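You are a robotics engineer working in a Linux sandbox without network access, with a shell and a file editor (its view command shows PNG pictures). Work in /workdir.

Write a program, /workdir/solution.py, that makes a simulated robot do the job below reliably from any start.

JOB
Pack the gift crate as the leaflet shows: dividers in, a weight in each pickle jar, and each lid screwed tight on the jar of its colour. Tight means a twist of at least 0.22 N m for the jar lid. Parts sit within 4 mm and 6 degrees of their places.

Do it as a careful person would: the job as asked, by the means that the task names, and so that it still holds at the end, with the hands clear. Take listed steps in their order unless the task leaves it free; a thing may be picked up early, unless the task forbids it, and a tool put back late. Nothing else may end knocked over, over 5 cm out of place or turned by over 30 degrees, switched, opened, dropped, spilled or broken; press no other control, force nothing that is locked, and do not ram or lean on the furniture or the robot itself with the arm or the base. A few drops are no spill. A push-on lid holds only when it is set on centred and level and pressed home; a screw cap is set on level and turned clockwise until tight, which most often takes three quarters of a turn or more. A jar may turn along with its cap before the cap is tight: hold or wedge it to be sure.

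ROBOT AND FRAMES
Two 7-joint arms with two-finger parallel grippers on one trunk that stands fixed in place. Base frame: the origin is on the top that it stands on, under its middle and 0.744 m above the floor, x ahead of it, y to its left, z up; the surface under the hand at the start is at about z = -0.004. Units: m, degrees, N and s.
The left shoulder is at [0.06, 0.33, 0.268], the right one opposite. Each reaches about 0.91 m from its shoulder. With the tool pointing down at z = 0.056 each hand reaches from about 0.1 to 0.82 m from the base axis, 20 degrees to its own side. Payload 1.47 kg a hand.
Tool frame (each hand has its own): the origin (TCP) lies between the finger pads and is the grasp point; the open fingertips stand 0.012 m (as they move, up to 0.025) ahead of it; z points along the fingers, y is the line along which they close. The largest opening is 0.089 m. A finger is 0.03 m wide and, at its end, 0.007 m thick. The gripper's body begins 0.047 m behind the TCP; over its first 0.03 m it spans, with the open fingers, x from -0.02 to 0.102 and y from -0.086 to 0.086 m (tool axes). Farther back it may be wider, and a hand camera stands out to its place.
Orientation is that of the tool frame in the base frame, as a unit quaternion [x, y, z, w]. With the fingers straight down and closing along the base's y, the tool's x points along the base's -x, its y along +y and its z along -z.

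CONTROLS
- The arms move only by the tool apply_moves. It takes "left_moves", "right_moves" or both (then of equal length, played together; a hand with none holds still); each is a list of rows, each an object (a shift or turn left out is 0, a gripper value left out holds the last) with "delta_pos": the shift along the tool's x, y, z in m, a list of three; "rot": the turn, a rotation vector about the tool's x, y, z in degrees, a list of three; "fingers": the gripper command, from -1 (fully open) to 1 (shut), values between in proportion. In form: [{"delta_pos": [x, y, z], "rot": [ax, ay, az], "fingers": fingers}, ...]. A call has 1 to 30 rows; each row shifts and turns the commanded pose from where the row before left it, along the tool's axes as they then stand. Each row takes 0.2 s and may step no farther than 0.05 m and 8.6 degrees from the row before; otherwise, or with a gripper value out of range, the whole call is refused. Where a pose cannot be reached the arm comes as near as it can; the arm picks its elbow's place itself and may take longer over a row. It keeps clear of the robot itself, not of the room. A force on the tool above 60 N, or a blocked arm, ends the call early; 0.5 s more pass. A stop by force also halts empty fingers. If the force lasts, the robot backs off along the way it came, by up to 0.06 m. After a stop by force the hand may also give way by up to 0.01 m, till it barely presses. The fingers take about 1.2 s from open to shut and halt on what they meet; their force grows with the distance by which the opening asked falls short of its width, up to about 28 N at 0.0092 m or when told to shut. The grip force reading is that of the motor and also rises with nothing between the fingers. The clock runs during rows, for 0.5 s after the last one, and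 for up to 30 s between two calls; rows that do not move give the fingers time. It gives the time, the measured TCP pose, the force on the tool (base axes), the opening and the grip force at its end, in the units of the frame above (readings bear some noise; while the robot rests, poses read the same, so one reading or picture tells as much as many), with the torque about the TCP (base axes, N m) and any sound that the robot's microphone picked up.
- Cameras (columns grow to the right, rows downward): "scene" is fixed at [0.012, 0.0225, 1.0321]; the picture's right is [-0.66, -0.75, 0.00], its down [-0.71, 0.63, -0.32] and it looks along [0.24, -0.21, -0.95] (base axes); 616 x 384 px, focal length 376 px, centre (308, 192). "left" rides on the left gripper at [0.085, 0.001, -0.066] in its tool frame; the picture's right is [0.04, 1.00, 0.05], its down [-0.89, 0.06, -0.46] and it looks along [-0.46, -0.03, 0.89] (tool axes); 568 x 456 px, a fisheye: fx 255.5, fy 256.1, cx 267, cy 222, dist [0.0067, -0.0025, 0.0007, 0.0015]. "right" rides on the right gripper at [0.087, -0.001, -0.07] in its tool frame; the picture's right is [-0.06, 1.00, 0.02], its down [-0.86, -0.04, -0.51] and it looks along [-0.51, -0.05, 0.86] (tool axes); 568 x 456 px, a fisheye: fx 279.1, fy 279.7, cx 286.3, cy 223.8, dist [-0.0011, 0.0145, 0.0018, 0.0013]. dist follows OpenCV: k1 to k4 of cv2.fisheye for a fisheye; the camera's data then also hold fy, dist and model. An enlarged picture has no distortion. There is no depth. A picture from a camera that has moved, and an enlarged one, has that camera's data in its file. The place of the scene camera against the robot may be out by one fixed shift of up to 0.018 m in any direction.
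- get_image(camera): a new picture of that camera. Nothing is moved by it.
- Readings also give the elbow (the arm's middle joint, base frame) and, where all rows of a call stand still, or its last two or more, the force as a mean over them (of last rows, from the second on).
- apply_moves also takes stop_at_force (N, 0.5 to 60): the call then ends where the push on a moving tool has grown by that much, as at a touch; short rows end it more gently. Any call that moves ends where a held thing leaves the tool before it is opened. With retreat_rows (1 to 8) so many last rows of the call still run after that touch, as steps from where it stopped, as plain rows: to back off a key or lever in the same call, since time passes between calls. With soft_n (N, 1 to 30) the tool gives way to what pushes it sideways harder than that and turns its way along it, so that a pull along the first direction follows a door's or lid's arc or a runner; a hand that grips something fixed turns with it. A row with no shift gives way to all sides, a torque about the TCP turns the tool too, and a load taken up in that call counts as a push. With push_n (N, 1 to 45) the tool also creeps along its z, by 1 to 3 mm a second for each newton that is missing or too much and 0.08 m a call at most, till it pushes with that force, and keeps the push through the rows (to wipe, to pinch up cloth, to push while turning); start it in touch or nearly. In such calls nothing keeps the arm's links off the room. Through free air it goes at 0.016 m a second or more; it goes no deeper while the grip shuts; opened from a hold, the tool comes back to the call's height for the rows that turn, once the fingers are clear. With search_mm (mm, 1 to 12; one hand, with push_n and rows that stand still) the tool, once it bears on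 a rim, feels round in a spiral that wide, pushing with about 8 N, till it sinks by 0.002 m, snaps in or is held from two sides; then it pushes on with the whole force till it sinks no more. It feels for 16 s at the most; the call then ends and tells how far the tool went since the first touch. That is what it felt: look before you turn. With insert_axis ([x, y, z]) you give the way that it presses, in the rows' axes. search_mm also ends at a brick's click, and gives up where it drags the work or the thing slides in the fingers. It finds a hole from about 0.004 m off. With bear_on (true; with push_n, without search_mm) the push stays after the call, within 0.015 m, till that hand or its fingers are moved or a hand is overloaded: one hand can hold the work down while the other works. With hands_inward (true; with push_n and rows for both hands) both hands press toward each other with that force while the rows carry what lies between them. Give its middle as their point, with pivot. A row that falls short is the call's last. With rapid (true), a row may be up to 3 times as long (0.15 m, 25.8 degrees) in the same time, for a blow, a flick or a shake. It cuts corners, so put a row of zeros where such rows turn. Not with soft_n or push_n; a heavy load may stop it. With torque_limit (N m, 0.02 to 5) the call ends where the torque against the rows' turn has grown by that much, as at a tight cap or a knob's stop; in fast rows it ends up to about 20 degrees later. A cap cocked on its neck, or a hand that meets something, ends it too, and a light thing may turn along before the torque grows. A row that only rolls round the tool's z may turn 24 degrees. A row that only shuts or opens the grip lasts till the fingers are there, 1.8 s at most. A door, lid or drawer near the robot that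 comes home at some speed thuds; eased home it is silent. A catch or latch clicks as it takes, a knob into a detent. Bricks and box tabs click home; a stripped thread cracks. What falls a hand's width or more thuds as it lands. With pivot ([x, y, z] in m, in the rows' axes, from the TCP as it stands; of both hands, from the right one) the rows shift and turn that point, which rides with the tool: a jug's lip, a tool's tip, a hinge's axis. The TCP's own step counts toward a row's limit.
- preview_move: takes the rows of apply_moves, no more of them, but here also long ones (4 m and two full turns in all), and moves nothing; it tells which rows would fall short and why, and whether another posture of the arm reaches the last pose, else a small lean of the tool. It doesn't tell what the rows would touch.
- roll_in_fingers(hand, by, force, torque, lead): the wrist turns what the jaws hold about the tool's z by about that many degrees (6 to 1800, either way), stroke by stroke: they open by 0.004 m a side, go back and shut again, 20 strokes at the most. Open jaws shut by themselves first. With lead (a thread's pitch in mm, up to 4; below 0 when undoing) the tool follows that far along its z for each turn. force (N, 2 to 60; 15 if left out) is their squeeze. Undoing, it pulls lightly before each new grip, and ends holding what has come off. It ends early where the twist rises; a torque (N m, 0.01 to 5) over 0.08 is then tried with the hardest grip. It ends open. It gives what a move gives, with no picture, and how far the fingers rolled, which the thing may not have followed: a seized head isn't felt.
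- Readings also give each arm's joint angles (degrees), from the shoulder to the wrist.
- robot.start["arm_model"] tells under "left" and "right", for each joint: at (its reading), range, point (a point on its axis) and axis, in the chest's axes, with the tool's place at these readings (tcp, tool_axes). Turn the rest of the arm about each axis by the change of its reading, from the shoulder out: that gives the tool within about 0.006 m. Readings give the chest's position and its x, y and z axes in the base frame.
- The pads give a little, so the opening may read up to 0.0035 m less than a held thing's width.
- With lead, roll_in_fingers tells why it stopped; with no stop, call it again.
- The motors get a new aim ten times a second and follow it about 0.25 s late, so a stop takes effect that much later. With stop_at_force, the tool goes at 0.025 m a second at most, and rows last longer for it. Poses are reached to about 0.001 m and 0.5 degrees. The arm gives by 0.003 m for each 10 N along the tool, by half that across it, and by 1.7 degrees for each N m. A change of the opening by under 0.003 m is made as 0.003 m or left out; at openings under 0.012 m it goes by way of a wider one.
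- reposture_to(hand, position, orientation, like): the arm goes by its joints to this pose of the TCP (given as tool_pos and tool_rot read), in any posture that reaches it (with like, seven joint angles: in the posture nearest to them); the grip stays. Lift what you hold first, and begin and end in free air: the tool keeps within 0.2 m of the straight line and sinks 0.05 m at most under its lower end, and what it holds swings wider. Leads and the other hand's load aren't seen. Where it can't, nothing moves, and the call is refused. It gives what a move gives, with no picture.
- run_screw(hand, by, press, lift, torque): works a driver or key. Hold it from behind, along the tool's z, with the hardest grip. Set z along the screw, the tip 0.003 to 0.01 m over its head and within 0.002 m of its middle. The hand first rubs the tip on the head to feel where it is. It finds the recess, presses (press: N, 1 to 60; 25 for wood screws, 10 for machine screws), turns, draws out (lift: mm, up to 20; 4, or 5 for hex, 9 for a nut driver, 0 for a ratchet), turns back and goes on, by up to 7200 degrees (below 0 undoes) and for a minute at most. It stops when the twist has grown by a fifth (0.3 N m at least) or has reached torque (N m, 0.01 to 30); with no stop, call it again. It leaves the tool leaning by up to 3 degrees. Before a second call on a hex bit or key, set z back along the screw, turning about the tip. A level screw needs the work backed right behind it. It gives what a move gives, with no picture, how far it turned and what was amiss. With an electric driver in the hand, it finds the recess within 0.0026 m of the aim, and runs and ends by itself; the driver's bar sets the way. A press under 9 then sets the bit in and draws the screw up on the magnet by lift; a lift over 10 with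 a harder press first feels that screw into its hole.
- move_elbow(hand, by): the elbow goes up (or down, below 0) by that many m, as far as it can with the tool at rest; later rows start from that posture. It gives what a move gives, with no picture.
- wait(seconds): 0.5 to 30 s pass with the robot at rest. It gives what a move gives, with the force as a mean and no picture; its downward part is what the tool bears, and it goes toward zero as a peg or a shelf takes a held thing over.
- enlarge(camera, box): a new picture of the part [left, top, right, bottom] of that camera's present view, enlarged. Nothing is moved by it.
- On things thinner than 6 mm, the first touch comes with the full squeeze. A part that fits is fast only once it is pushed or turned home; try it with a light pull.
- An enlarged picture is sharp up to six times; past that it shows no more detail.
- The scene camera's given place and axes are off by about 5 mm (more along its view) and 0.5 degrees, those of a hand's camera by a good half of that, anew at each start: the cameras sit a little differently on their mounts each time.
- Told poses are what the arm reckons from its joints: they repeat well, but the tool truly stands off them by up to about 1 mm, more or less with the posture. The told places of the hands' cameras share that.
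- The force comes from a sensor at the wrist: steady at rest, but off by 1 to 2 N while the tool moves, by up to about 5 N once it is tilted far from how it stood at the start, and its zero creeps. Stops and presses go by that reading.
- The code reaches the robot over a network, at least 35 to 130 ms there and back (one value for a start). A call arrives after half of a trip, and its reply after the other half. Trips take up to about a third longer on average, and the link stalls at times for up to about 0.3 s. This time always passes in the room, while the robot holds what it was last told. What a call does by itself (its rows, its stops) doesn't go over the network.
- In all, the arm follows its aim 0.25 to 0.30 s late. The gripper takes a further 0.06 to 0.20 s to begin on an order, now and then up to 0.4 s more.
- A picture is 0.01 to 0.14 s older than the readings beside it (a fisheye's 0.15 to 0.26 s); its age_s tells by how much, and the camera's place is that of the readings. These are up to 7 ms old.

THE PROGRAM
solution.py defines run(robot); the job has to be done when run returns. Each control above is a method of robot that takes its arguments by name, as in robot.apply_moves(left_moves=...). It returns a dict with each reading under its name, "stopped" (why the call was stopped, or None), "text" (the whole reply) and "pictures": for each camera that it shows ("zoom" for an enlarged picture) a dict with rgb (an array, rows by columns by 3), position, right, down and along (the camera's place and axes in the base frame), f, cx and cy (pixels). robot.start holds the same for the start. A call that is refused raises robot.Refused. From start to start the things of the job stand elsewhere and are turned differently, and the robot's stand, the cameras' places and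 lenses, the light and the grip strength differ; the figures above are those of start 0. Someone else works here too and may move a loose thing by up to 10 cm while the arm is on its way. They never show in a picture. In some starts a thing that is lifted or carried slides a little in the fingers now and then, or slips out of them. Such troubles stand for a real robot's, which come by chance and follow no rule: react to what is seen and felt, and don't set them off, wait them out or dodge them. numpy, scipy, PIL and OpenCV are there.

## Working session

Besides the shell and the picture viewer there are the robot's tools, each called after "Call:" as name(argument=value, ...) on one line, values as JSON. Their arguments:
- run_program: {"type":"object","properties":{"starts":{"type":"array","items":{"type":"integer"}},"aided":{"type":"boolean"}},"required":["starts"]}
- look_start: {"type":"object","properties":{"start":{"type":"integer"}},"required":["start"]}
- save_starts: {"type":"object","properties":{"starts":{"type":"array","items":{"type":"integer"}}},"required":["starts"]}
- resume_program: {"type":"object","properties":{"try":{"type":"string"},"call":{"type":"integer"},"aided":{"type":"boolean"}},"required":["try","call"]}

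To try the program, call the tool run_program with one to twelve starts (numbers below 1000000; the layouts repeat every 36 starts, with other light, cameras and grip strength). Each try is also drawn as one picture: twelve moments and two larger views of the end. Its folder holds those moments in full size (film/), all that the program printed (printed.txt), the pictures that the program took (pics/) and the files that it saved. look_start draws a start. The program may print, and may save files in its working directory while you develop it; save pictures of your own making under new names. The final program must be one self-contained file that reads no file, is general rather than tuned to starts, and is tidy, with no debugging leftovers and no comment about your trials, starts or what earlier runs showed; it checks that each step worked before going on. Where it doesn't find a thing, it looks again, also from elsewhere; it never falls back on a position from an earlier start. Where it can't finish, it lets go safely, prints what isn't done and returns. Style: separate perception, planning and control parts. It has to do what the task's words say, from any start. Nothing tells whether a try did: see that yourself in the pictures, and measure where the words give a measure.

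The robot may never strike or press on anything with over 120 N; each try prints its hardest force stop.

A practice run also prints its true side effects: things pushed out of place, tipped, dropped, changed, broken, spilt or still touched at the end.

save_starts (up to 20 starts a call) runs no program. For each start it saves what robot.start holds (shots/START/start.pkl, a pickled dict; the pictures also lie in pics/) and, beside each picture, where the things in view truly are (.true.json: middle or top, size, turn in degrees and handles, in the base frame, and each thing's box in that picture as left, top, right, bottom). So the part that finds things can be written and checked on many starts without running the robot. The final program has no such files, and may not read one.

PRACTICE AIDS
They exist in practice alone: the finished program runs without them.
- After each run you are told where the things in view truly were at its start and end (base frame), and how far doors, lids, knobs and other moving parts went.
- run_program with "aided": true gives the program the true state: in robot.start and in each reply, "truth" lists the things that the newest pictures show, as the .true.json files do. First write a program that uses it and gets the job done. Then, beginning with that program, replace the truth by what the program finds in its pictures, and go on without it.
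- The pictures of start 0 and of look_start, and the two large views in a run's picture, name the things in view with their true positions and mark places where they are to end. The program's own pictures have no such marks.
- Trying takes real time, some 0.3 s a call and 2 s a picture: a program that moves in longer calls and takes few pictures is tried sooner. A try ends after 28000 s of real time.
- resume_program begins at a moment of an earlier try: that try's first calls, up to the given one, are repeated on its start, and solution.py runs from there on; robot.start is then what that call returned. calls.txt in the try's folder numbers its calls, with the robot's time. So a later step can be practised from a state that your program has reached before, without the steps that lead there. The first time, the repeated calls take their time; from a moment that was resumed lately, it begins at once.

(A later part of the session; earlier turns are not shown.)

View /tmp/sheet0.png

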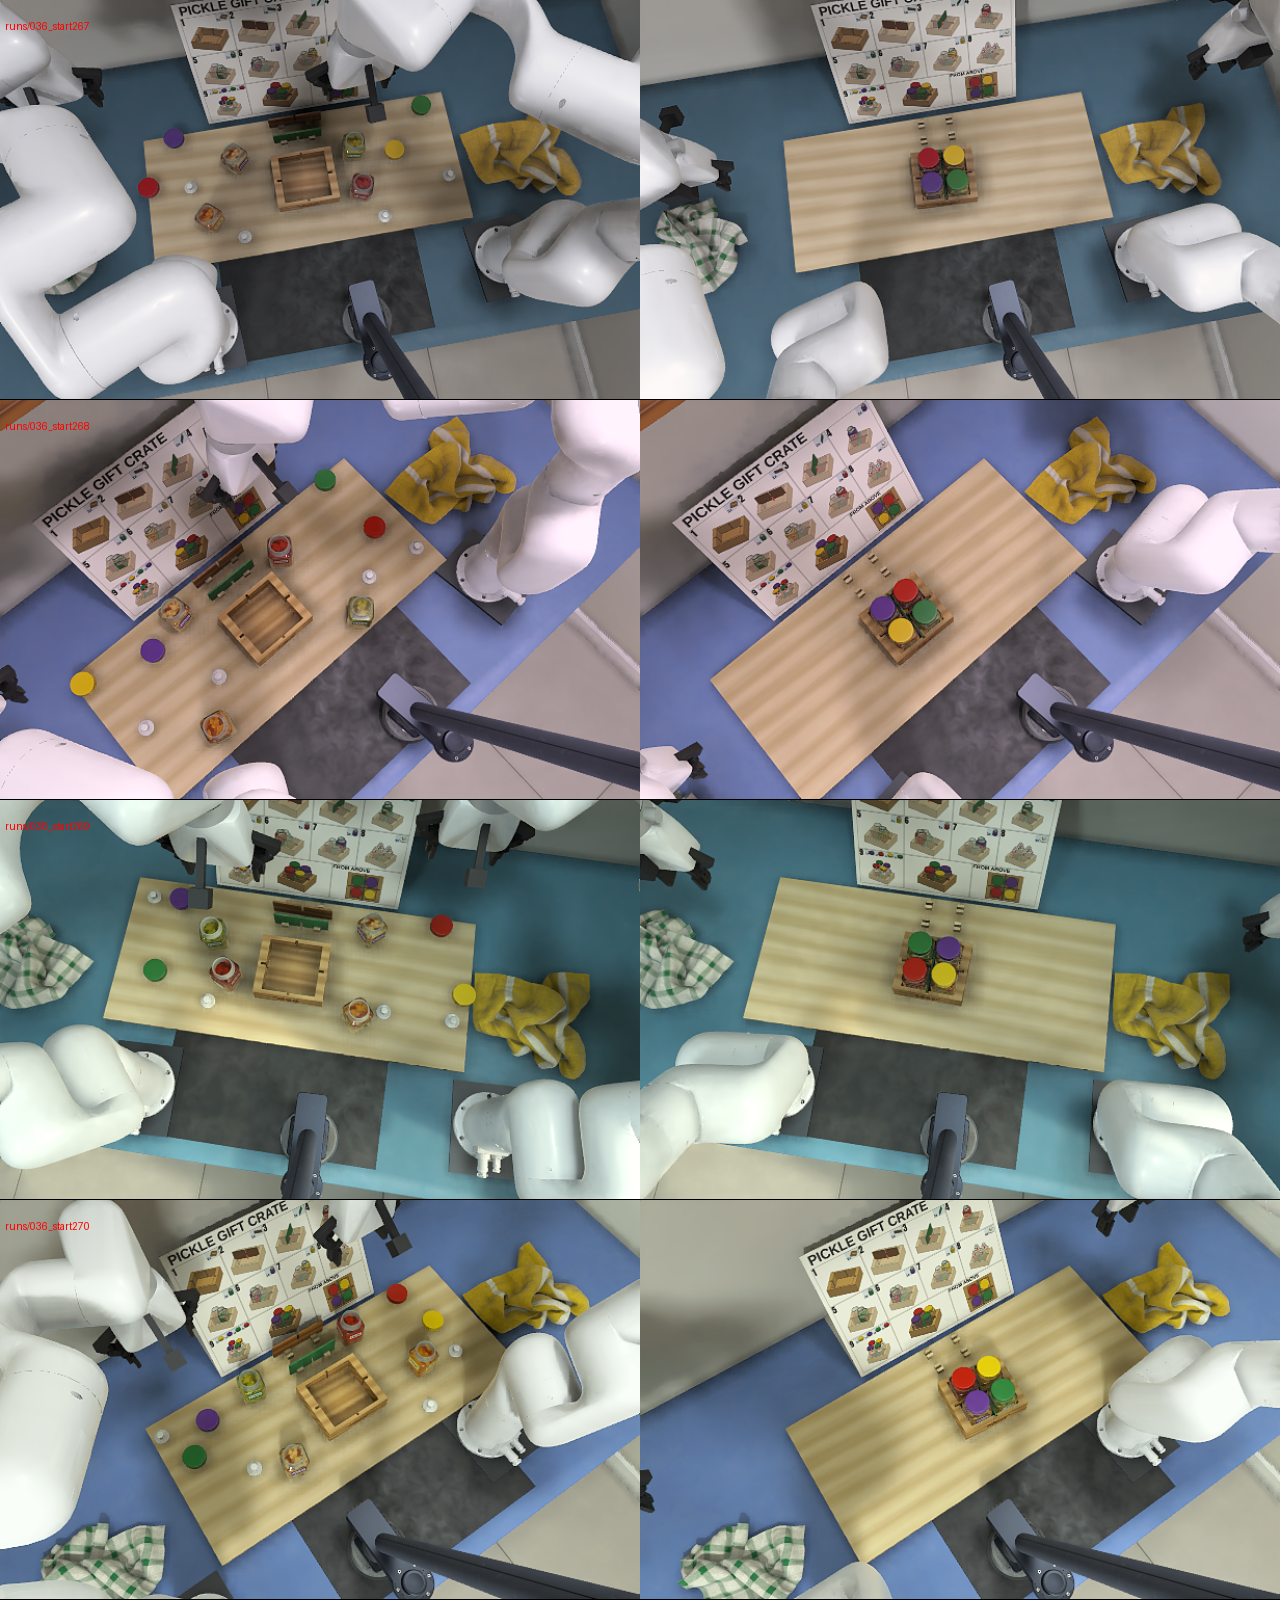

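View /tmp/sheet1.png

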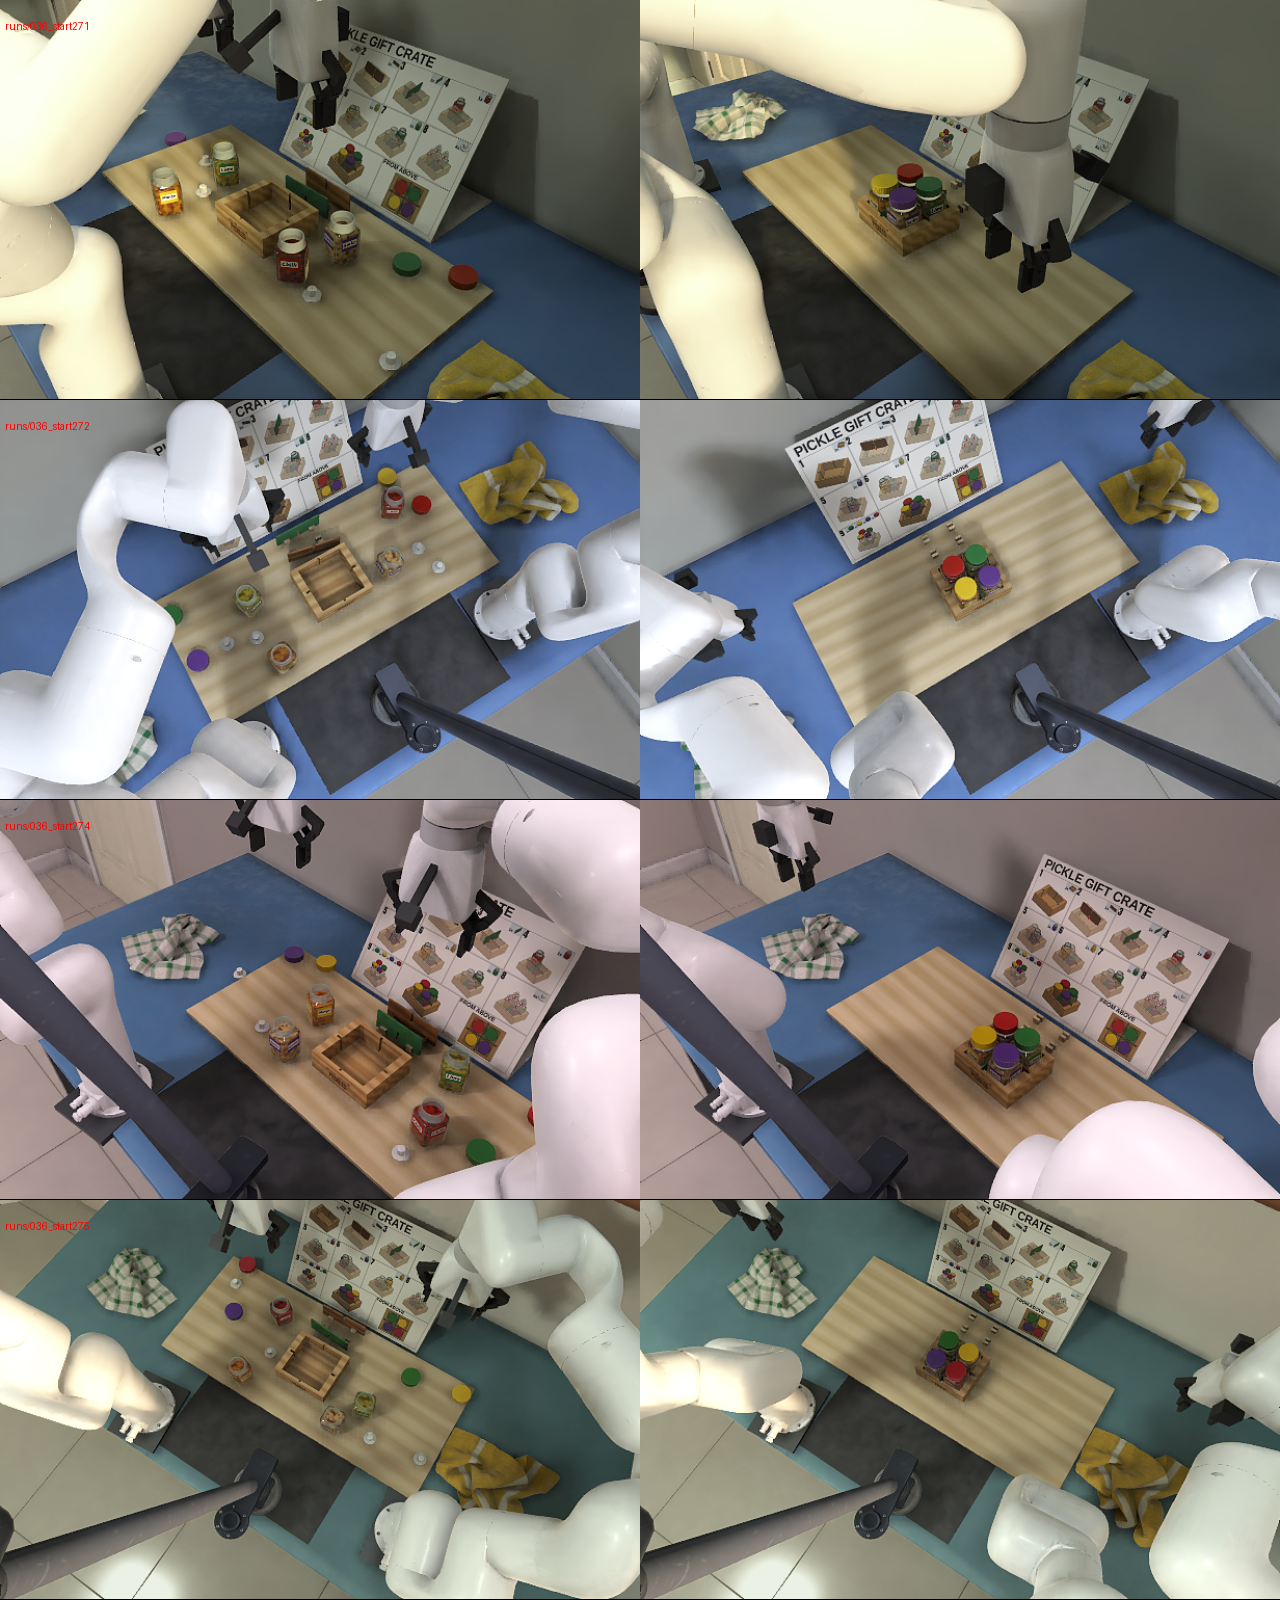

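View /tmp/sheet2.png

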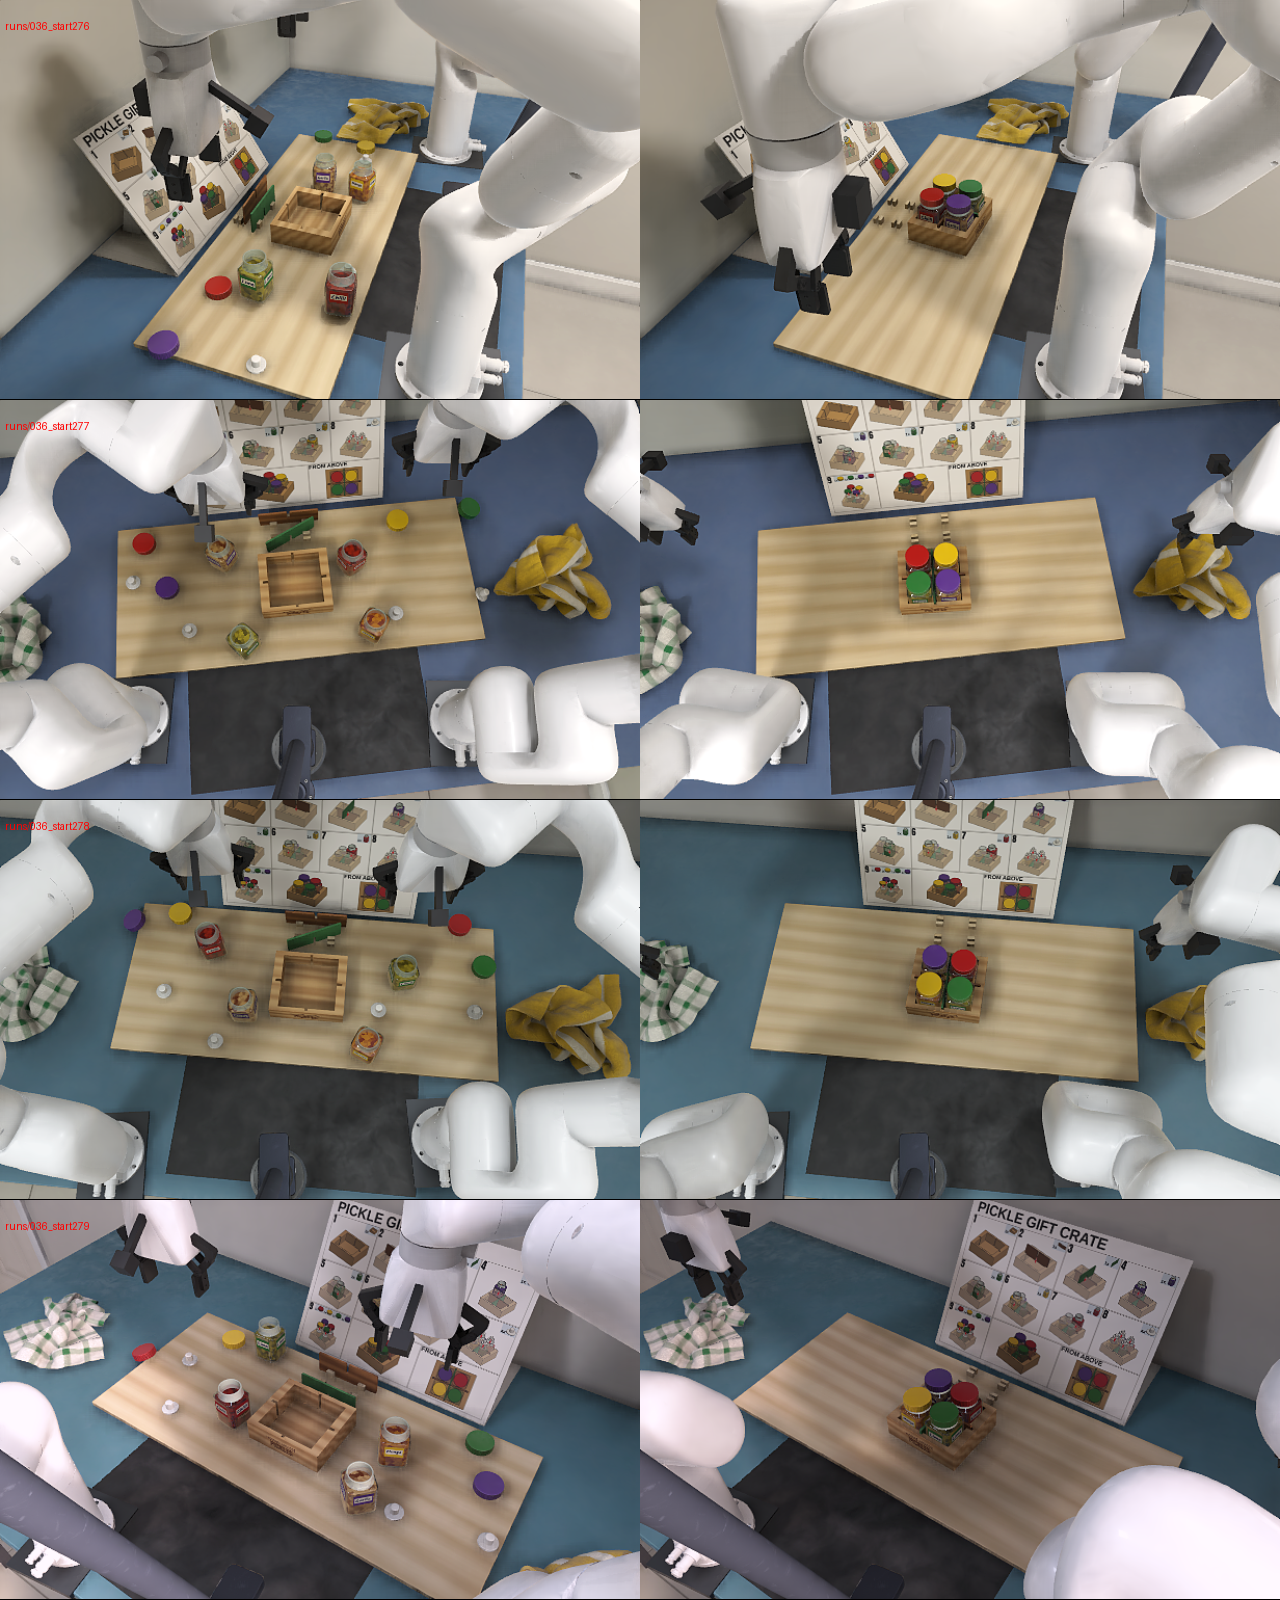

